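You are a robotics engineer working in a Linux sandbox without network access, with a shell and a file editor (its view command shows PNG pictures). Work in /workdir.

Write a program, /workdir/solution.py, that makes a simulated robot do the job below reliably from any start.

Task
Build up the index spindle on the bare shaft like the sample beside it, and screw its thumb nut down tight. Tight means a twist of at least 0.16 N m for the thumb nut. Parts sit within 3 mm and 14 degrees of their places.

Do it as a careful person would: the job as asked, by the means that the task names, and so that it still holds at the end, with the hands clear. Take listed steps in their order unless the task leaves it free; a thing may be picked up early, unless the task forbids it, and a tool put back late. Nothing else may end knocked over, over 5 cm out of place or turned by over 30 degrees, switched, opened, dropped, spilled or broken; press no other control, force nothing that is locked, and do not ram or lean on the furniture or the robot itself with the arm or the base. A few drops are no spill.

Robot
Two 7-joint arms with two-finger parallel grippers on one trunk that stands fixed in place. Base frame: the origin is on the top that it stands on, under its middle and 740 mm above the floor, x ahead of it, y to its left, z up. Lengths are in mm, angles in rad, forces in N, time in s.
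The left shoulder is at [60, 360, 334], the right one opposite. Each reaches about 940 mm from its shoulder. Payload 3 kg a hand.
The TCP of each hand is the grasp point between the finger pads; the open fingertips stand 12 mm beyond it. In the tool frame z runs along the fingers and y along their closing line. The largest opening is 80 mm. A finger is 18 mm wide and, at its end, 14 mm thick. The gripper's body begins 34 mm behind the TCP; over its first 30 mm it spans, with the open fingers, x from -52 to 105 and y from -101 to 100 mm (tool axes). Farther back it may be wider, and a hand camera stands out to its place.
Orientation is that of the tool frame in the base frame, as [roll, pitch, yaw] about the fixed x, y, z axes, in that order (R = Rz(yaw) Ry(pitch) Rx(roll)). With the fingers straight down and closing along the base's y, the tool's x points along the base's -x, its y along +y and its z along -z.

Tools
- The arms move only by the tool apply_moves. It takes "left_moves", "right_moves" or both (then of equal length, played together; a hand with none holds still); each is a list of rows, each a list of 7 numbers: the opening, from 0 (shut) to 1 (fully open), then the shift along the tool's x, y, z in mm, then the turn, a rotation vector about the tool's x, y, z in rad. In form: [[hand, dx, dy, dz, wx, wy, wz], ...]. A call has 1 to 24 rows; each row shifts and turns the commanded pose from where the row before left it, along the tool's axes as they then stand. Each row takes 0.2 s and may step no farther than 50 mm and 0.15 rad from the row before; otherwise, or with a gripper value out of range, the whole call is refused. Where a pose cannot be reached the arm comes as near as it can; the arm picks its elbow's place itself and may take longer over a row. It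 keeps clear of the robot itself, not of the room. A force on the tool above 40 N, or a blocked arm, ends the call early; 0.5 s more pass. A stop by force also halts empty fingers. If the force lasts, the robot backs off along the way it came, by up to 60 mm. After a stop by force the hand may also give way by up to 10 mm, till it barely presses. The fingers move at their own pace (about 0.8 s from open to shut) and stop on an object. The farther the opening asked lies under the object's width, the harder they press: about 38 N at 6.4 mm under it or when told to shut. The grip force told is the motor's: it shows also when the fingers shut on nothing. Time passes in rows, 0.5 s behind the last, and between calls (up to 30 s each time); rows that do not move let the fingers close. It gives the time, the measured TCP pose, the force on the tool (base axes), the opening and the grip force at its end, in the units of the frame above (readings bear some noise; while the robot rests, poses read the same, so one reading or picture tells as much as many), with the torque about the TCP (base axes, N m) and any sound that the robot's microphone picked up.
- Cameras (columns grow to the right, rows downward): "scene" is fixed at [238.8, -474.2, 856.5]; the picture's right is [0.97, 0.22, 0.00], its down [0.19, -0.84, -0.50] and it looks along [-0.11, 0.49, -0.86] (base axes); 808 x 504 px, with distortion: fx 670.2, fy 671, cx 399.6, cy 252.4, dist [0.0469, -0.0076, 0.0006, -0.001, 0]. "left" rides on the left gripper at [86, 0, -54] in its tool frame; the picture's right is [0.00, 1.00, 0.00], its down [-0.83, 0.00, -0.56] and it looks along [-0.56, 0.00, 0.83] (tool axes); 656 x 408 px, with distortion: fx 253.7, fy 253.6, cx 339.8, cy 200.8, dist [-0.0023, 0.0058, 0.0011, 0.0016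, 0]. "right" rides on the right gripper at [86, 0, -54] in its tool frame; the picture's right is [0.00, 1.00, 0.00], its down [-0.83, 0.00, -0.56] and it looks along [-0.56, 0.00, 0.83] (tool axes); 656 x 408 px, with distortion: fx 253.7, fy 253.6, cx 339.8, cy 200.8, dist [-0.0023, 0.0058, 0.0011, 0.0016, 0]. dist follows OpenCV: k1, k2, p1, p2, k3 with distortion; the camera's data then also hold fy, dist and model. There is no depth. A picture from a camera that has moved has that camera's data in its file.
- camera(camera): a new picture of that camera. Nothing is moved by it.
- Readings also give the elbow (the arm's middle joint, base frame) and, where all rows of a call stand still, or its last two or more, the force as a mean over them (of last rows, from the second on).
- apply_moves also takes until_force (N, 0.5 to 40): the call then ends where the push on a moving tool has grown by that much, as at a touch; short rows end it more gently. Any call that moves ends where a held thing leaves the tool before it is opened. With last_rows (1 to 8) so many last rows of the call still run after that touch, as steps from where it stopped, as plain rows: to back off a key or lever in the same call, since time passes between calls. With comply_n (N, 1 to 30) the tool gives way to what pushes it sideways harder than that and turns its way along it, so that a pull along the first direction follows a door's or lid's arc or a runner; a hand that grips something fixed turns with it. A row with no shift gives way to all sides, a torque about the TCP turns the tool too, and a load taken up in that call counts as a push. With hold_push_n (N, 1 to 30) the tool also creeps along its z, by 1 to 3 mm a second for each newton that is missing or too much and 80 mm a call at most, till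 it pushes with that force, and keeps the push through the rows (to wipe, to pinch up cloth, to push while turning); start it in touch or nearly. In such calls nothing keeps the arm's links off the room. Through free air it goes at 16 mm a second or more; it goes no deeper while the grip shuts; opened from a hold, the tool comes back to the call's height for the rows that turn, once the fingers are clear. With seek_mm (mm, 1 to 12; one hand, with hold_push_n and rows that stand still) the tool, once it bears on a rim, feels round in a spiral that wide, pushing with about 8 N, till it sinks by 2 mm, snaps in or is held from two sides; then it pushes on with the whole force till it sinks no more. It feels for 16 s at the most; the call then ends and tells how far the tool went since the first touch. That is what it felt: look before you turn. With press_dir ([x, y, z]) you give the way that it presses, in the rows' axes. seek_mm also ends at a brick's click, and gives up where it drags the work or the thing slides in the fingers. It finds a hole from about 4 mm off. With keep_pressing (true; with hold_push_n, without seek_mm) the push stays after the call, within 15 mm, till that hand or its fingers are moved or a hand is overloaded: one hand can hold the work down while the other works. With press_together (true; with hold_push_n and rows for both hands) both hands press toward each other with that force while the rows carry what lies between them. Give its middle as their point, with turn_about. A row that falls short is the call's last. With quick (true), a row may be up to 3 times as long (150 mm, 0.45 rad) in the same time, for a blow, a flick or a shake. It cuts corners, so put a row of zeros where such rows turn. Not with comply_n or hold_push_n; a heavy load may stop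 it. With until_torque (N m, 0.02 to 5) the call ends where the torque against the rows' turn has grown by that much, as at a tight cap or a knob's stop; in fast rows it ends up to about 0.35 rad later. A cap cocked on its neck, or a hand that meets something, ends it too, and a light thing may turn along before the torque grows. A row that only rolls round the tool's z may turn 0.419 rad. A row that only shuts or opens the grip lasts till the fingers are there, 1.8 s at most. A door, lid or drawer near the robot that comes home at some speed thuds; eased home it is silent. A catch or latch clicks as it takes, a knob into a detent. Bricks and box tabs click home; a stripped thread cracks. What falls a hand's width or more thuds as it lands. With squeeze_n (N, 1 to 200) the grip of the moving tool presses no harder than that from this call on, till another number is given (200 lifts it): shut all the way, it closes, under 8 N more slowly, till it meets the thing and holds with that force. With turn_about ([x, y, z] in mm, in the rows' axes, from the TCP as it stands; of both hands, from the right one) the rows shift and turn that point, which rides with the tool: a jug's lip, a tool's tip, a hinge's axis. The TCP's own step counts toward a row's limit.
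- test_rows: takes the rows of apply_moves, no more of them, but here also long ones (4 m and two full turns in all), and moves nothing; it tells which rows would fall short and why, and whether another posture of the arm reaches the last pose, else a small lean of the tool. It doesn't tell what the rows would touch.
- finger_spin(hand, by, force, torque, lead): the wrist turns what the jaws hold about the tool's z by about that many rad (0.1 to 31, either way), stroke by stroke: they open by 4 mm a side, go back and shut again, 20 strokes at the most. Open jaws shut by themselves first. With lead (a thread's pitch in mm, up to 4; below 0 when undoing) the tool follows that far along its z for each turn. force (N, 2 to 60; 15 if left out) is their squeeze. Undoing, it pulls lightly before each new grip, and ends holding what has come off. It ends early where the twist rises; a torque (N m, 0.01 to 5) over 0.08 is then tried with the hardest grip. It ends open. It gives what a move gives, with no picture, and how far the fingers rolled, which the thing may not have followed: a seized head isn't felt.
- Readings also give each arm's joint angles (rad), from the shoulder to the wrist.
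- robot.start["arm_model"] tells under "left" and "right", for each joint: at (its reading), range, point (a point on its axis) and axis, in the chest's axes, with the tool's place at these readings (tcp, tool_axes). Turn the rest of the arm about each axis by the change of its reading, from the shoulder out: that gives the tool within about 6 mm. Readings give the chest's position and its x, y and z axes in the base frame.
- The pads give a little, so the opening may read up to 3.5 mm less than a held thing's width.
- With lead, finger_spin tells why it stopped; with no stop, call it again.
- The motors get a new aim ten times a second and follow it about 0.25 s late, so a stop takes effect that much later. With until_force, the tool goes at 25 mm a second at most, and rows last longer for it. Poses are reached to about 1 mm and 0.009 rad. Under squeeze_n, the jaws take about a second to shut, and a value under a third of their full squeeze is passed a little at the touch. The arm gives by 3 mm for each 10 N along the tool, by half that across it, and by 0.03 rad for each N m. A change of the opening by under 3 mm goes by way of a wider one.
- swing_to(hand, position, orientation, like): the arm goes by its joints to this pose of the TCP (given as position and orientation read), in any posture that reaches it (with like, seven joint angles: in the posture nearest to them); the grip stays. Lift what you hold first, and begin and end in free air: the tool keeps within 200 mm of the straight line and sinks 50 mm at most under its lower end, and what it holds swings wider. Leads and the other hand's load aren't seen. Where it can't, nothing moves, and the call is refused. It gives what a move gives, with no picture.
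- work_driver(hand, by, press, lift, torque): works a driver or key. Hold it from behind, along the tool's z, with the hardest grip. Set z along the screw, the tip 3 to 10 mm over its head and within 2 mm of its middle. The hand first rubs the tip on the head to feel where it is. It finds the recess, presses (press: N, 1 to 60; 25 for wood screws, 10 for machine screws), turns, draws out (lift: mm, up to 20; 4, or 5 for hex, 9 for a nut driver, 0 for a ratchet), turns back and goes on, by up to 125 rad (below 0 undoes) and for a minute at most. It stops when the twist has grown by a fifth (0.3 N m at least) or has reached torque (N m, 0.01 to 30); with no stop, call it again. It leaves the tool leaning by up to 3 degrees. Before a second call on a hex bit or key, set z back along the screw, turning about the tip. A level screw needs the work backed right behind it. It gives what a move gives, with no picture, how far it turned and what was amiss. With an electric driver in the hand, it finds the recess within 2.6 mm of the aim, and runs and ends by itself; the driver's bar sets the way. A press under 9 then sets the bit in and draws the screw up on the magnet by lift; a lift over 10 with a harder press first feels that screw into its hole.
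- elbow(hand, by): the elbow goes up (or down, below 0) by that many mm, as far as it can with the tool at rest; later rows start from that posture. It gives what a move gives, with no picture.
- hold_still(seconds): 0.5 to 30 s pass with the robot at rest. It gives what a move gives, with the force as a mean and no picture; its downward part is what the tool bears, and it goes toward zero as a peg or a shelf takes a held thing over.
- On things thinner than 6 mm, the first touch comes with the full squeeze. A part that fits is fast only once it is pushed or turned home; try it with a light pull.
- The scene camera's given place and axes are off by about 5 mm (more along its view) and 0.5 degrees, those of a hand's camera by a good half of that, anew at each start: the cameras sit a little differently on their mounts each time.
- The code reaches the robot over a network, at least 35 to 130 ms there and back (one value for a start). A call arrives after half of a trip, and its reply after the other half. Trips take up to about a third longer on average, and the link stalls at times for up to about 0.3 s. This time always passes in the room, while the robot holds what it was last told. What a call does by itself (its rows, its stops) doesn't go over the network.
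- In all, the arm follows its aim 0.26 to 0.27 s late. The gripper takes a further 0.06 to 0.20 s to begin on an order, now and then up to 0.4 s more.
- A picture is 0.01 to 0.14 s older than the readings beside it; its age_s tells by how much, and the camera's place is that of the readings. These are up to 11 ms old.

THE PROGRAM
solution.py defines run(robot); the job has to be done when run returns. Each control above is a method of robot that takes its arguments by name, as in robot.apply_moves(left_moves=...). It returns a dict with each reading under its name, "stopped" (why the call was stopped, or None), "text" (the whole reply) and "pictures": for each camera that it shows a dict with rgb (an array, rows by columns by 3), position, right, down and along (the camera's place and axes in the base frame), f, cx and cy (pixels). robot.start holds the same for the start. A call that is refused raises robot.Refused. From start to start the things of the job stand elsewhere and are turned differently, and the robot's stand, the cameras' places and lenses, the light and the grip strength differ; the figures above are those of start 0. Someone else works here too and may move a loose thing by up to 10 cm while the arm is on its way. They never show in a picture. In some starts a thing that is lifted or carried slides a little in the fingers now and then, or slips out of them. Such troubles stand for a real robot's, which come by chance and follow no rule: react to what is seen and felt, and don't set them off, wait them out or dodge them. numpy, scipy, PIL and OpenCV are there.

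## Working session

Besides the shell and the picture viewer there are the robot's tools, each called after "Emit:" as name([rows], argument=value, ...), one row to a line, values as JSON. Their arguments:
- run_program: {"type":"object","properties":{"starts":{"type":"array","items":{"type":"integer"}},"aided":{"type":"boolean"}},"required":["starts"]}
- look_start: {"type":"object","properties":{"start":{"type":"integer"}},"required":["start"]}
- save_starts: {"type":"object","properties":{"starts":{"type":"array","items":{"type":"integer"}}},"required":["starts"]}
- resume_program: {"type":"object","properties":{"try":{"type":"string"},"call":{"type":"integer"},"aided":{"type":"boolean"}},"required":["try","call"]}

Start 0 reads:
time_s: 0.0
left_position: [371.8, 174.2, 251.3]
left_orientation: [-3.141, 0.0, 3.141]
left_ft_force: [0.1, -0.5, 0.4]
left_torque: [0.01, 0.01, -0.01]
left_grip_width: 80.1
left_finger_force: 0.0
left_joint angles: [0.335, -0.468, 0.213, 2.761, 0.127, 0.843, 0.44]
left_elbow: [-8.5, 365.5, 650.3]
right_position: [391.4, -124.7, 350.7]
right_orientation: [3.141, 0.0, -3.141]
right_ft_force: [0.3, 0.5, 0.1]
right_torque: [-0.03, 0.03, 0.01]
right_grip_width: 80.1
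right_finger_force: 0.0
right_joint angles: [0.429, -0.454, 0.173, 2.478, 0.084, 1.114, 0.548]
right_elbow: [-4.1, -372.4, 657.1]
chest position: [0.2, 0.1, 334.0]
chest axes: [[1.0, -0.0002, 0.0], [0.0002, 1.0, 0.0], [0.0, 0.0, 1.0]]
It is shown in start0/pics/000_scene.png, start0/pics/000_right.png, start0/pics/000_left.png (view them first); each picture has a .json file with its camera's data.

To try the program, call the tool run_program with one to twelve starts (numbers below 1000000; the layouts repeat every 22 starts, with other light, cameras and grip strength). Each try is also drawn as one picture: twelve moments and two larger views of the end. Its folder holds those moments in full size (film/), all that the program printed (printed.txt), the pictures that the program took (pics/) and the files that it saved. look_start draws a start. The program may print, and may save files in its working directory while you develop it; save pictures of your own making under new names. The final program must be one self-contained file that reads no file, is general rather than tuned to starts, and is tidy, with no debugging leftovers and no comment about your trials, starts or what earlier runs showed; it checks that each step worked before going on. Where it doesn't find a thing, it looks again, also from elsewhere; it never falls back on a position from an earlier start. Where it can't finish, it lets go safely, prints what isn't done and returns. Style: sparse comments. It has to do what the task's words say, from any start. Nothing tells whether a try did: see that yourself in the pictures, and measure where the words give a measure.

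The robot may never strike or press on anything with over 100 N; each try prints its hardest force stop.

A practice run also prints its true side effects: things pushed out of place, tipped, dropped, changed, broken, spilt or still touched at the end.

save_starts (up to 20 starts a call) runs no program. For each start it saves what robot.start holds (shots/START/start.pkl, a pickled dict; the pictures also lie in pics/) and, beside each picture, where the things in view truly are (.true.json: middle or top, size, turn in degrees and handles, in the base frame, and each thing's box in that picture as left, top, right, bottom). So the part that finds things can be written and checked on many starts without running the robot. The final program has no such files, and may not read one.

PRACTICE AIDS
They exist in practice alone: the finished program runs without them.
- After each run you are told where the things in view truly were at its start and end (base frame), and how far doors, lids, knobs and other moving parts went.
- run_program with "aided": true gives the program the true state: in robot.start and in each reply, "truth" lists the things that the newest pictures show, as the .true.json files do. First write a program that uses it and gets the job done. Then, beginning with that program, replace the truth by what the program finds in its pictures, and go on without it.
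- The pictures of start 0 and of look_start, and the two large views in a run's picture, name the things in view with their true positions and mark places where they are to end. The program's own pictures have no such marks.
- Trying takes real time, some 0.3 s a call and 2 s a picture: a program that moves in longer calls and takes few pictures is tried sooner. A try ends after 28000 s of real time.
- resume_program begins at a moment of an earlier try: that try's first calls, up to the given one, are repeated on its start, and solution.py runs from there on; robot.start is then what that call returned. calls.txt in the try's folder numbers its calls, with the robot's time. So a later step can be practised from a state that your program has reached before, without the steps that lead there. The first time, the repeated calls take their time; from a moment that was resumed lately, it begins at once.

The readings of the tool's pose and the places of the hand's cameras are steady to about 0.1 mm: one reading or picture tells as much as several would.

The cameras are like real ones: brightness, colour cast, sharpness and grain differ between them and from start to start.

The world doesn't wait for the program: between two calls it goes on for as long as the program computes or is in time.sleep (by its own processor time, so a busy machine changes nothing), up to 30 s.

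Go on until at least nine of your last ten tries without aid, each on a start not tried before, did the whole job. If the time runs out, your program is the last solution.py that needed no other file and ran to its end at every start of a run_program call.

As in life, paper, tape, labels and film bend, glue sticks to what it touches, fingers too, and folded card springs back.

```bash
cd /workdir; ls -laR . | head -50; cat start0/pics/*.json; nproc; python -V; pip list 2>/dev/null
```

```text
.:
total 16
drwxr-xr-x  4 agent agent 4096 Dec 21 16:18 .
drwxr-xr-x 22 root  root  4096 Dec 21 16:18 ..
drwxr-xr-x  2 agent agent 4096 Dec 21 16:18 pics
drwxr-xr-x  3 agent agent 4096 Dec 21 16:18 start0

./pics:
total 8
drwxr-xr-x 2 agent agent 4096 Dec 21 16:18 .
drwxr-xr-x 4 agent agent 4096 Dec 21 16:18 ..

./start0:
total 12
drwxr-xr-x 3 agent agent 4096 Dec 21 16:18 .
drwxr-xr-x 4 agent agent 4096 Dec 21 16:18 ..
drwxr-xr-x 2 agent agent 4096 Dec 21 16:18 pics

./start0/pics:
total 932
drwxr-xr-x 2 agent agent   4096 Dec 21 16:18 .
drwxr-xr-x 3 agent agent   4096 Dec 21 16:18 ..
-rw-r--r-- 1 agent agent    268 Jan  1  1970 000_left.json
-rw-r--r-- 1 agent agent 246841 Jan  1  1970 000_left.png
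-rw-r--r-- 1 agent agent    273 Jan  1  1970 000_right.json
-rw-r--r-- 1 agent agent 244814 Jan  1  1970 000_right.png
-rw-r--r-- 1 agent agent    273 Jan  1  1970 000_scene.json
-rw-r--r-- 1 agent agent 437943 Jan  1  1970 000_scene.png
{"position": [286.0, 173.8, 305.7], "right": [0.0004, 1.0, -0.0006], "down": [0.8272, 0.0, 0.5619], "along": [0.5619, -0.0007, -0.8272], "f": 253.7, "cx": 339.8, "cy": 200.8, "fy": 253.6, "dist": [-0.0023, 0.0058, 0.0011, 0.0016, 0], "model": "radial", "age_s": 0.022}{"position": [305.7, -124.6, 405.1], "right": [0.0004, 1.0, -0.0004], "down": [0.8274, -0.0001, 0.5617], "along": [0.5617, -0.0005, -0.8274], "f": 253.7, "cx": 339.8, "cy": 200.8, "fy": 253.6, "dist": [-0.0023, 0.0058, 0.0011, 0.0016, 0], "model": "radial", "age_s": 0.038}{"position": [238.8, -474.2, 856.5], "right": [0.9746, 0.2241, 0.0], "down": [0.1935, -0.8412, -0.5049], "along": [-0.1132, 0.4921, -0.8632], "f": 670.2, "cx": 399.6, "cy": 252.4, "fy": 671.0, "dist": [0.0469, -0.0076, 0.0006, -0.001, 0], "model": "radial", "age_s": 0.041}2
Python 3.13.15
```

View /workdir/start0/pics/000_scene.png

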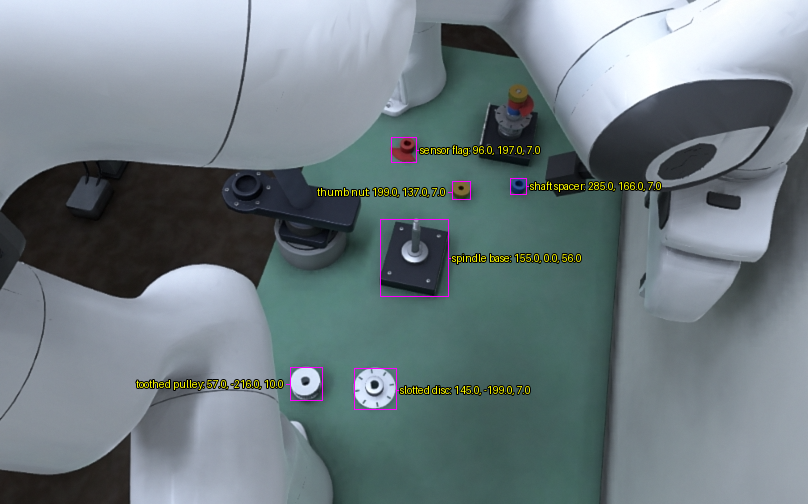

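View /workdir/start0/pics/000_right.png

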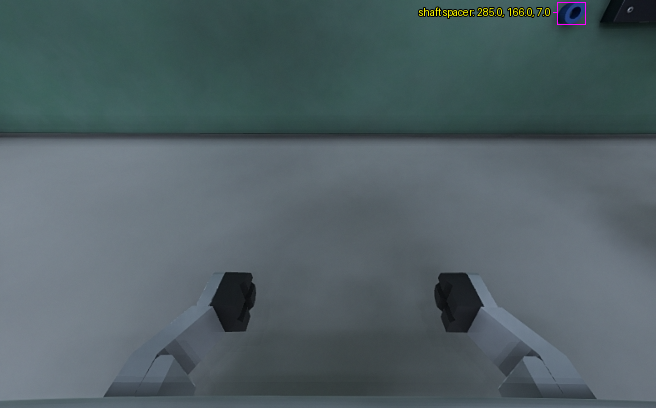

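View /workdir/start0/pics/000_left.png

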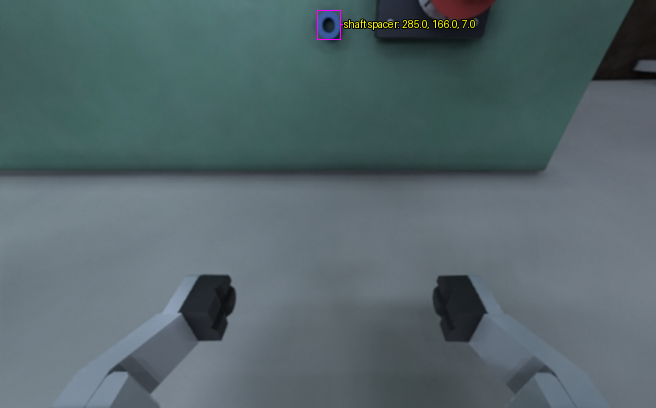

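Emit:
save_starts(starts=[0,1,2,3,4,5,6,7,8,9,10,11,12,13,14,15,16,17,18,19])

```text
shots/0: start.pkl, pics/000_scene.true.json, pics/000_right.true.json, pics/000_left.true.json
shots/1: start.pkl, pics/000_scene.true.json, pics/000_right.true.json, pics/000_left.true.json
shots/2: start.pkl, pics/000_scene.true.json, pics/000_right.true.json, pics/000_left.true.json
shots/3: start.pkl, pics/000_scene.true.json, pics/000_right.true.json, pics/000_left.true.json
shots/4: start.pkl, pics/000_scene.true.json, pics/000_right.true.json, pics/000_left.true.json
shots/5: start.pkl, pics/000_scene.true.json, pics/000_right.true.json, pics/000_left.true.json
shots/6: start.pkl, pics/000_scene.true.json, pics/000_right.true.json, pics/000_left.true.json
shots/7: start.pkl, pics/000_scene.true.json, pics/000_right.true.json, pics/000_left.true.json
shots/8: start.pkl, pics/000_scene.true.json, pics/000_right.true.json, pics/000_left.true.json
shots/9: start.pkl, pics/000_scene.true.json, pics/000_right.true.json, pics/000_left.true.json
shots/10: start.pkl, pics/000_scene.true.json, pics/000_right.true.json, pics/000_left.true.json
shots/11: start.pkl, pics/000_scene.true.json, pics/000_right.true.json, pics/000_left.true.json
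shots/12: start.pkl, pics/000_scene.true.json, pics/000_right.true.json, pics/000_left.true.json
shots/13: start.pkl, pics/000_scene.true.json, pics/000_right.true.json, pics/000_left.true.json
shots/14: start.pkl, pics/000_scene.true.json, pics/000_right.true.json, pics/000_left.true.json
shots/15: start.pkl, pics/000_scene.true.json, pics/000_right.true.json, pics/000_left.true.json
shots/16: start.pkl, pics/000_scene.true.json, pics/000_right.true.json, pics/000_left.true.json
shots/17: start.pkl, pics/000_scene.true.json, pics/000_right.true.json, pics/000_left.true.json
shots/18: start.pkl, pics/000_scene.true.json, pics/000_right.true.json, pics/000_left.true.json
shots/19: start.pkl, pics/000_scene.true.json, pics/000_right.true.json, pics/000_left.true.json
```

```bash
cd /workdir; ls -R | head -60; cat shots/0/pics/*.true.json; python -c "import numpy, scipy, cv2, PIL; print(numpy.__version__, scipy.__version__, cv2.__version__)"; free -g
```

```text
.:
pics
shots
start0

./pics:

./shots:
0
1
10
11
12
13
14
15
16
17
18
19
2
3
4
5
6
7
8
9

./shots/0:
pics
start.pkl

./shots/0/pics:
000_left.json
000_left.png
000_left.true.json
000_right.json
000_right.png
000_right.true.json
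000_scene.json
000_scene.png
000_scene.true.json

./shots/1:
pics
start.pkl

./shots/1/pics:
000_left.json
000_left.png
000_left.true.json
000_right.json
000_right.png
000_right.true.json
000_scene.json
000_scene.png
000_scene.true.json

./shots/10:
{"time_s": 0.0, "things": [{"name": "toothed pulley", "centre": [57.0, -216.0, 10.0], "size": [37.0, 37.0, 20.0], "yaw": -58.0, "tilt": 0, "foot_top_z": [0.0, 20.0]}, {"name": "slotted disc", "centre": [145.0, -199.0, 7.0], "size": [55.0, 55.0, 14.0], "yaw": -67.0, "tilt": 0, "foot_top_z": [0.0, 14.0]}, {"name": "shaft spacer", "centre": [285.0, 166.0, 7.0], "size": [22.0, 22.0, 14.0], "yaw": 31.0, "tilt": 0, "foot_top_z": [0.0, 14.0], "box": [317, 10, 340, 39]}, {"name": "sensor flag", "centre": [96.0, 197.0, 7.0], "size": [48.0, 40.0, 14.0], "yaw": 161.0, "tilt": 0, "foot_top_z": [0.0, 14.0]}, {"name": "thumb nut", "centre": [199.0, 137.0, 7.0], "size": [28.0, 28.0, 14.0], "yaw": 13.0, "tilt": 0, "foot_top_z": [0.0, 14.0]}, {"name": "spindle base", "centre": [155.0, 0.0, 56.0], "size": [100.0, 80.0, 112.0], "yaw": -90.0, "tilt": 0, "foot_top_z": [0.0, 112.0]}]}{"time_s": 0.0, "things": [{"name": "toothed pulley", "centre": [57.0, -216.0, 10.0], "size": [37.0, 37.0, 20.0], "yaw": -58.0, "tilt": 0, "foot_top_z": [0.0, 20.0]}, {"name": "slotted disc", "centre": [145.0, -199.0, 7.0], "size": [55.0, 55.0, 14.0], "yaw": -67.0, "tilt": 0, "foot_top_z": [0.0, 14.0]}, {"name": "shaft spacer", "centre": [285.0, 166.0, 7.0], "size": [22.0, 22.0, 14.0], "yaw": 31.0, "tilt": 0, "foot_top_z": [0.0, 14.0], "box": [557, 2, 585, 24]}, {"name": "sensor flag", "centre": [96.0, 197.0, 7.0], "size": [48.0, 40.0, 14.0], "yaw": 161.0, "tilt": 0, "foot_top_z": [0.0, 14.0]}, {"name": "thumb nut", "centre": [199.0, 137.0, 7.0], "size": [28.0, 28.0,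 14.0], "yaw": 13.0, "tilt": 0, "foot_top_z": [0.0, 14.0]}, {"name": "spindle base", "centre": [155.0, 0.0, 56.0], "size": [100.0, 80.0, 112.0], "yaw": -90.0, "tilt": 0, "foot_top_z": [0.0, 112.0]}]}{"time_s": 0.0, "things": [{"name": "toothed pulley", "centre": [57.0, -216.0, 10.0], "size": [37.0, 37.0, 20.0], "yaw": -58.0, "tilt": 0, "foot_top_z": [0.0, 20.0], "box": [290, 367, 322, 400]}, {"name": "slotted disc", "centre": [145.0, -199.0, 7.0], "size": [55.0, 55.0, 14.0], "yaw": -67.0, "tilt": 0, "foot_top_z": [0.0, 14.0], "box": [354, 368, 396, 409]}, {"name": "shaft spacer", "centre": [285.0, 166.0, 7.0], "size": [22.0, 22.0, 14.0], "yaw": 31.0, "tilt": 0, "foot_top_z": [0.0, 14.0], "box": [510, 178, 526, 194]}, {"name": "sensor flag", "centre": [96.0, 197.0, 7.0], "size": [48.0, 40.0, 14.0], "yaw": 161.0, "tilt": 0, "foot_top_z": [0.0, 14.0], "box": [391, 137, 416, 162]}, {"name": "thumb nut", "centre": [199.0, 137.0, 7.0], "size": [28.0, 28.0, 14.0], "yaw": 13.0, "tilt": 0, "foot_top_z": [0.0, 14.0], "box": [452, 181, 470, 199]}, {"name": "spindle base", "centre": [155.0, 0.0, 56.0], "size": [100.0, 80.0, 112.0], "yaw": -90.0, "tilt": 0, "foot_top_z": [0.0, 112.0], "box": [380, 219, 448, 296]}]}2.3.5 1.16.1 4.12.0
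               total        used        free      shared  buff/cache   available
Mem:               3           0           3           0           0           3
Swap:              0           0           0
```

Emit:
save_starts(starts=[20,21,22,23,24,25,26,27,28,29,30,31,32,33,34,35,36,37,38,39])

```text
shots/20: start.pkl, pics/000_scene.true.json, pics/000_right.true.json, pics/000_left.true.json
shots/21: start.pkl, pics/000_scene.true.json, pics/000_right.true.json, pics/000_left.true.json
shots/22: start.pkl, pics/000_scene.true.json, pics/000_right.true.json, pics/000_left.true.json
shots/23: start.pkl, pics/000_scene.true.json, pics/000_right.true.json, pics/000_left.true.json
shots/24: start.pkl, pics/000_scene.true.json, pics/000_right.true.json, pics/000_left.true.json
shots/25: start.pkl, pics/000_scene.true.json, pics/000_right.true.json, pics/000_left.true.json
shots/26: start.pkl, pics/000_scene.true.json, pics/000_right.true.json, pics/000_left.true.json
shots/27: start.pkl, pics/000_scene.true.json, pics/000_right.true.json, pics/000_left.true.json
shots/28: start.pkl, pics/000_scene.true.json, pics/000_right.true.json, pics/000_left.true.json
shots/29: start.pkl, pics/000_scene.true.json, pics/000_right.true.json, pics/000_left.true.json
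shots/30: start.pkl, pics/000_scene.true.json, pics/000_right.true.json, pics/000_left.true.json
shots/31: start.pkl, pics/000_scene.true.json, pics/000_right.true.json, pics/000_left.true.json
shots/32: start.pkl, pics/000_scene.true.json, pics/000_right.true.json, pics/000_left.true.json
shots/33: start.pkl, pics/000_scene.true.json, pics/000_right.true.json, pics/000_left.true.json
shots/34: start.pkl, pics/000_scene.true.json, pics/000_right.true.json, pics/000_left.true.json
shots/35: start.pkl, pics/000_scene.true.json, pics/000_right.true.json, pics/000_left.true.json
shots/36: start.pkl, pics/000_scene.true.json, pics/000_right.true.json, pics/000_left.true.json
shots/37: start.pkl, pics/000_scene.true.json, pics/000_right.true.json, pics/000_left.true.json
shots/38: start.pkl, pics/000_scene.true.json, pics/000_right.true.json, pics/000_left.true.json
shots/39: start.pkl, pics/000_scene.true.json, pics/000_right.true.json, pics/000_left.true.json
```

```bash
cd /workdir; python -c "
import pickle,json,numpy as np
s=pickle.load(open('shots/0/start.pkl','rb'))
for k,v in s.items():
    if k=='pictures':
        for c,p in v.items(): print(c,{a:(b if a!='rgb' else b.shape) for a,b in p.items()})
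    else: print(k,repr(v))
for i in range(20):
    t=json.load(open(f'shots/{i}/pics/000_scene.true.json'))
    print(i,' | '.join(f\"{x['name'].split()[-1]} {x['centre']} {x['size']} {x['yaw']} {'' if 'box' in x else 'HID'}\" for x in t['things']))
import cv2
for g in range(4):
    ims=[cv2.imread(f'shots/{i}/pics/000_scene.png') for i in range(g*6,min(20,g*6+6))]
    while len(ims)<6: ims.append(ims[0]*0)
    cv2.imwrite(f'pics/m{g}.png',np.vstack([np.hstack(ims[0:2]),np.hstack(ims[2:4]),np.hstack(ims[4:6])]))
"
```

```text
stopped None
text 'time_s: 0.0\nleft_position: [371.8, 174.2, 251.3]\nleft_orientation: [-3.141, 0.0, 3.141]\nleft_ft_force: [0.1, -0.5, 0.4]\nleft_torque: [0.01, 0.01, -0.01]\nleft_grip_width: 80.1\nleft_finger_force: 0.0\nleft_joint angles: [0.335, -0.468, 0.213, 2.761, 0.127, 0.843, 0.44]\nleft_elbow: [-8.5, 365.5, 650.3]\nright_position: [391.4, -124.7, 350.7]\nright_orientation: [3.141, 0.0, -3.141]\nright_ft_force: [0.3, 0.5, 0.1]\nright_torque: [-0.03, 0.03, 0.01]\nright_grip_width: 80.1\nright_finger_force: 0.0\nright_joint angles: [0.429, -0.454, 0.173, 2.478, 0.084, 1.114, 0.548]\nright_elbow: [-4.1, -372.4, 657.1]\nchest position: [0.2, 0.1, 334.0]\nchest axes: [[1.0, -0.0002, 0.0], [0.0002, 1.0, 0.0], [0.0, 0.0, 1.0]]'
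time_s 0.0
left_position [371.8, 174.2, 251.3]
left_orientation [-3.141, 0.0, 3.141]
left_ft_force [0.1, -0.5, 0.4]
left_torque [0.01, 0.01, -0.01]
left_grip_width 80.1
left_finger_force 0.0
left_joint angles [0.335, -0.468, 0.213, 2.761, 0.127, 0.843, 0.44]
left_elbow [-8.5, 365.5, 650.3]
right_position [391.4, -124.7, 350.7]
right_orientation [3.141, 0.0, -3.141]
right_ft_force [0.3, 0.5, 0.1]
right_torque [-0.03, 0.03, 0.01]
right_grip_width 80.1
right_finger_force 0.0
right_joint angles [0.429, -0.454, 0.173, 2.478, 0.084, 1.114, 0.548]
right_elbow [-4.1, -372.4, 657.1]
chest position [0.2, 0.1, 334.0]
chest axes [[1.0, -0.0002, 0.0], [0.0002, 1.0, 0.0], [0.0, 0.0, 1.0]]
scene {'position': array([ 238.8, -474.2,  856.5]), 'right': array([0.9746, 0.2241, 0.    ]), 'down': array([ 0.1935, -0.8412, -0.5049]), 'along': array([-0.1132,  0.4921, -0.8632]), 'f': 670.2, 'cx': 399.6, 'cy': 252.4, 'fy': 671.0, 'dist': array([ 0.0469, -0.0076,  0.0006, -0.001 ,  0.    ]), 'model': 'radial', 'age_s': 0.041, 'rgb': (504, 808, 3)}
right {'position': array([ 305.7, -124.6,  405.1]), 'right': array([ 4.e-04,  1.e+00, -4.e-04]), 'down': array([ 8.274e-01, -1.000e-04,  5.617e-01]), 'along': array([ 5.617e-01, -5.000e-04, -8.274e-01]), 'f': 253.7, 'cx': 339.8, 'cy': 200.8, 'fy': 253.6, 'dist': array([-0.0023,  0.0058,  0.0011,  0.0016,  0.    ]), 'model': 'radial', 'age_s': 0.038, 'rgb': (408, 656, 3)}
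left {'position': array([286. , 173.8, 305.7]), 'right': array([ 4.e-04,  1.e+00, -6.e-04]), 'down': array([0.8272, 0.    , 0.5619]), 'along': array([ 5.619e-01, -7.000e-04, -8.272e-01]), 'f': 253.7, 'cx': 339.8, 'cy': 200.8, 'fy': 253.6, 'dist': array([-0.0023,  0.0058,  0.0011,  0.0016,  0.    ]), 'model': 'radial', 'age_s': 0.022, 'rgb': (408, 656, 3)}
arm_model {'left': {'at': [0.33458, -0.4674, 0.21276, 2.76024, 0.12758, 0.84369, 0.43982], 'range': [[-2.86234, 2.86234], [-1.72788, 1.72788], [-2.86234, 2.86234], [0.10472, 3.03687], [-2.86234, 2.86234], [-0.57596, 3.12414], [-3.64774, 2.07694]], 'point': [[60.0, 360.0, 0.0], [60.0, 360.0, 0.0], [-74.5, 406.8, 282.1], [-12.2, 366.7, 318.5], [292.1, 211.8, 124.4], [292.1, 211.8, 124.4], [371.7, 174.3, 17.4]], 'axis': [[0.0, 0.0, -1.0], [0.3284, 0.9445, 0.0], [0.4256, -0.148, -0.8927], [0.4991, 0.8613, 0.0952], [-0.6759, 0.3183, 0.6647], [0.426, 0.9047, 0.0001], [0.0, -0.0001, 1.0]], 'slides': [False, False, False, False, False, False, False], 'tcp': [371.7, 174.3, -82.6], 'tool_axes': [[-1.0, 0.0002, 0.0], [0.0002, 1.0, 0.0001], [0.0, 0.0001, -1.0]]}, 'right': {'at': [0.42883, -0.45413, 0.17279, 2.47819, 0.08412, 1.11335, 0.54734], 'range': [[-2.86234, 2.86234], [-1.72788, 1.72788], [-2.86234, 2.86234], [0.10472, 3.03687], [-2.86234, 2.86234], [-0.57596, 3.12414], [-3.64774, 2.07694]], 'point': [[60.0, -360.0, 0.0], [60.0, -360.0, 0.0], [-66.1, -417.6, 284.0], [-5.6, -374.4, 319.7], [316.1, -170.4, 223.7], [316.1, -170.4, 223.7], [391.2, -124.6, 116.7]], 'axis': [[0.0, 0.0, 1.0], [-0.4157, 0.9095, 0.0], [-0.399, -0.1824, 0.8986], [-0.5501, 0.8317, -0.0754], [0.7662, 0.4667, -0.4419], [-0.5202, 0.854, 0.0], [-0.0002, -0.0001, -1.0]], 'slides': [False, False, False, False, False, False, False], 'tcp': [391.2, -124.6, 16.7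], 'tool_axes': [[-1.0, 0.0003, 0.0002], [0.0003, 1.0, -0.0001], [-0.0002, -0.0001, -1.0]]}}
0 pulley [57.0, -216.0, 10.0] [37.0, 37.0, 20.0] -58.0  | disc [145.0, -199.0, 7.0] [55.0, 55.0, 14.0] -67.0  | spacer [285.0, 166.0, 7.0] [22.0, 22.0, 14.0] 31.0  | flag [96.0, 197.0, 7.0] [48.0, 40.0, 14.0] 161.0  | nut [199.0, 137.0, 7.0] [28.0, 28.0, 14.0] 13.0  | base [155.0, 0.0, 56.0] [100.0, 80.0, 112.0] -90.0 
1 pulley [235.0, 69.0, 10.0] [37.0, 37.0, 20.0] 19.0  | disc [347.0, -16.0, 7.0] [55.0, 55.0, 14.0] 33.0  | spacer [187.0, -174.0, 7.0] [22.0, 22.0, 14.0] -140.0  | flag [159.0, 214.0, 7.0] [48.0, 40.0, 14.0] -68.0  | nut [130.0, -229.0, 7.0] [28.0, 28.0, 14.0] 86.0  | base [155.0, 0.0, 56.0] [100.0, 80.0, 112.0] -90.0 
2 pulley [221.0, -146.0, 10.0] [37.0, 37.0, 20.0] 48.0  | disc [269.0, 90.0, 7.0] [55.0, 55.0, 14.0] 66.0  | spacer [144.0, 191.0, 7.0] [22.0, 22.0, 14.0] 148.0  | flag [201.0, 182.0, 7.0] [48.0, 40.0, 14.0] -84.0  | nut [290.0, -41.0, 7.0] [28.0, 28.0, 14.0] 3.0  | base [155.0, 50.0, 56.0] [100.0, 80.0, 112.0] -90.0 
3 pulley [221.0, -138.0, 10.0] [37.0, 37.0, 20.0] 60.0  | disc [178.0, -212.0, 7.0] [55.0, 55.0, 14.0] 89.0  | spacer [174.0, 244.0, 7.0] [22.0, 22.0, 14.0] 160.0  | flag [41.0, 146.0, 7.0] [48.0, 40.0, 14.0] 148.0  | nut [313.0, 43.0, 7.0] [28.0, 28.0, 14.0] 121.0  | base [155.0, 100.0, 56.0] [100.0, 80.0, 112.0] -90.0 
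4 pulley [162.0, 201.0, 10.0] [37.0, 37.0, 20.0] -155.0  | disc [157.0, -146.0, 7.0] [55.0, 55.0, 14.0] 127.0  | spacer [119.0, -11.0, 7.0] [22.0, 22.0, 14.0] 54.0  | flag [254.0, 131.0, 7.0] [48.0, 40.0, 14.0] 64.0  | nut [320.0, -44.0, 7.0] [28.0, 28.0, 14.0] 131.0  | base [155.0, 100.0, 56.0] [100.0, 80.0, 112.0] -90.0 
5 pulley [310.0, -59.0, 10.0] [37.0, 37.0, 20.0] 65.0  | disc [112.0, -129.0, 7.0] [55.0, 55.0, 14.0] -115.0  | spacer [162.0, 255.0, 7.0] [22.0, 22.0, 14.0] 71.0  | flag [-2.0, 180.0, 7.0] [48.0, 40.0, 14.0] 135.0  | nut [30.0, -165.0, 7.0] [28.0, 28.0, 14.0] -174.0  | base [155.0, 0.0, 56.0] [100.0, 80.0, 112.0] -90.0 
6 pulley [128.0, -78.0, 10.0] [37.0, 37.0, 20.0] 15.0  | disc [261.0, 2.0, 7.0] [55.0, 55.0, 14.0] -18.0  | spacer [15.0, 212.0, 7.0] [22.0, 22.0, 14.0] -134.0  | flag [78.0, 214.0, 7.0] [48.0, 40.0, 14.0] -102.0  | nut [54.0, -192.0, 7.0] [28.0, 28.0, 14.0] 73.0  | base [155.0, 100.0, 56.0] [100.0, 80.0, 112.0] -90.0 
7 pulley [241.0, -227.0, 10.0] [37.0, 37.0, 20.0] 47.0  | disc [298.0, 21.0, 7.0] [55.0, 55.0, 14.0] -7.0  | spacer [227.0, 143.0, 7.0] [22.0, 22.0, 14.0] -38.0  | flag [62.0, 161.0, 7.0] [48.0, 40.0, 14.0] -84.0  | nut [136.0, 115.0, 7.0] [28.0, 28.0, 14.0] -175.0  | base [155.0, 0.0, 56.0] [100.0, 80.0, 112.0] -90.0 
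8 pulley [94.0, -120.0, 10.0] [37.0, 37.0, 20.0] -66.0  | disc [73.0, -214.0, 7.0] [55.0, 55.0, 14.0] -99.0  | spacer [124.0, 149.0, 7.0] [22.0, 22.0, 14.0] -12.0  | flag [278.0, 17.0, 7.0] [48.0, 40.0, 14.0] -117.0  | nut [190.0, -197.0, 7.0] [28.0, 28.0, 14.0] -41.0  | base [155.0, 0.0, 56.0] [100.0, 80.0, 112.0] -90.0 
9 pulley [128.0, 197.0, 10.0] [37.0, 37.0, 20.0] -130.0  | disc [104.0, -209.0, 7.0] [55.0, 55.0, 14.0] -14.0  | spacer [245.0, 150.0, 7.0] [22.0, 22.0, 14.0] 57.0  | flag [266.0, 39.0, 7.0] [48.0, 40.0, 14.0] -89.0  | nut [302.0, -20.0, 7.0] [28.0, 28.0, 14.0] -113.0  | base [155.0, 0.0, 56.0] [100.0, 80.0, 112.0] -90.0 
10 pulley [179.0, -30.0, 10.0] [37.0, 37.0, 20.0] -64.0  | disc [41.0, -167.0, 7.0] [55.0, 55.0, 14.0] 56.0  | spacer [341.0, 83.0, 7.0] [22.0, 22.0, 14.0] 62.0  | flag [74.0, 210.0, 7.0] [48.0, 40.0, 14.0] -2.0  | nut [297.0, 23.0, 7.0] [28.0, 28.0, 14.0] -9.0  | base [155.0, 100.0, 56.0] [100.0, 80.0, 112.0] -90.0 
11 pulley [199.0, -199.0, 10.0] [37.0, 37.0, 20.0] -154.0  | disc [312.0, 61.0, 7.0] [55.0, 55.0, 14.0] -99.0  | spacer [295.0, -28.0, 7.0] [22.0, 22.0, 14.0] -82.0  | flag [151.0, 215.0, 7.0] [48.0, 40.0, 14.0] 14.0  | nut [253.0, -221.0, 7.0] [28.0, 28.0, 14.0] -179.0  | base [155.0, 0.0, 56.0] [100.0, 80.0, 112.0] -90.0 
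12 pulley [257.0, -207.0, 10.0] [37.0, 37.0, 20.0] 112.0  | disc [85.0, -165.0, 7.0] [55.0, 55.0, 14.0] 96.0  | spacer [285.0, 70.0, 7.0] [22.0, 22.0, 14.0] -6.0  | flag [109.0, 126.0, 7.0] [48.0, 40.0, 14.0] -162.0  | nut [250.0, 17.0, 7.0] [28.0, 28.0, 14.0] -42.0  | base [155.0, 0.0, 56.0] [100.0, 80.0, 112.0] -90.0 
13 pulley [58.0, -102.0, 10.0] [37.0, 37.0, 20.0] -99.0  | disc [201.0, -258.0, 7.0] [55.0, 55.0, 14.0] 110.0 HID | spacer [177.0, -93.0, 7.0] [22.0, 22.0, 14.0] -52.0  | flag [180.0, 139.0, 7.0] [48.0, 40.0, 14.0] 11.0  | nut [275.0, 60.0, 7.0] [28.0, 28.0, 14.0] 14.0  | base [155.0, 0.0, 56.0] [100.0, 80.0, 112.0] -90.0 
14 pulley [36.0, 140.0, 10.0] [37.0, 37.0, 20.0] 62.0  | disc [283.0, -147.0, 7.0] [55.0, 55.0, 14.0] 66.0  | spacer [55.0, 204.0, 7.0] [22.0, 22.0, 14.0] 51.0  | flag [228.0, 176.0, 7.0] [48.0, 40.0, 14.0] -144.0  | nut [193.0, -103.0, 7.0] [28.0, 28.0, 14.0] -13.0  | base [155.0, 50.0, 56.0] [100.0, 80.0, 112.0] -90.0 
15 pulley [248.0, -106.0, 10.0] [37.0, 37.0, 20.0] 121.0  | disc [202.0, -258.0, 7.0] [55.0, 55.0, 14.0] 169.0  | spacer [-2.0, 205.0, 7.0] [22.0, 22.0, 14.0] -86.0  | flag [159.0, 198.0, 7.0] [48.0, 40.0, 14.0] 129.0  | nut [283.0, 14.0, 7.0] [28.0, 28.0, 14.0] -164.0  | base [155.0, 100.0, 56.0] [100.0, 80.0, 112.0] -90.0 
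16 pulley [180.0, -204.0, 10.0] [37.0, 37.0, 20.0] 160.0  | disc [342.0, -143.0, 7.0] [55.0, 55.0, 14.0] -21.0  | spacer [231.0, 89.0, 7.0] [22.0, 22.0, 14.0] -28.0  | flag [211.0, 170.0, 7.0] [48.0, 40.0, 14.0] -46.0  | nut [96.0, -143.0, 7.0] [28.0, 28.0, 14.0] -30.0  | base [155.0, 0.0, 56.0] [100.0, 80.0, 112.0] -90.0 
17 pulley [57.0, -124.0, 10.0] [37.0, 37.0, 20.0] 163.0  | disc [251.0, -34.0, 7.0] [55.0, 55.0, 14.0] 67.0  | spacer [87.0, 197.0, 7.0] [22.0, 22.0, 14.0] -98.0  | flag [175.0, 208.0, 7.0] [48.0, 40.0, 14.0] 35.0  | nut [228.0, -213.0, 7.0] [28.0, 28.0, 14.0] -40.0  | base [155.0, 100.0, 56.0] [100.0, 80.0, 112.0] -90.0 
18 disc [282.0, -215.0, 7.0] [55.0, 55.0, 14.0] 95.0  | spacer [116.0, 142.0, 7.0] [22.0, 22.0, 14.0] 8.0  | flag [31.0, 191.0, 7.0] [48.0, 40.0, 14.0] 138.0  | nut [-2.0, -85.0, 7.0] [28.0, 28.0, 14.0] 82.0  | base [155.0, 0.0, 56.0] [100.0, 80.0, 112.0] -90.0 
19 pulley [22.0, 126.0, 10.0] [37.0, 37.0, 20.0] 70.0  | disc [112.0, -46.0, 7.0] [55.0, 55.0, 14.0] -48.0  | spacer [258.0, 17.0, 7.0] [22.0, 22.0, 14.0] -73.0  | flag [200.0, -49.0, 7.0] [48.0, 40.0, 14.0] 175.0  | nut [69.0, -213.0, 7.0] [28.0, 28.0, 14.0] 54.0  | base [155.0, 100.0, 56.0] [100.0, 80.0, 112.0] -90.0 
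```

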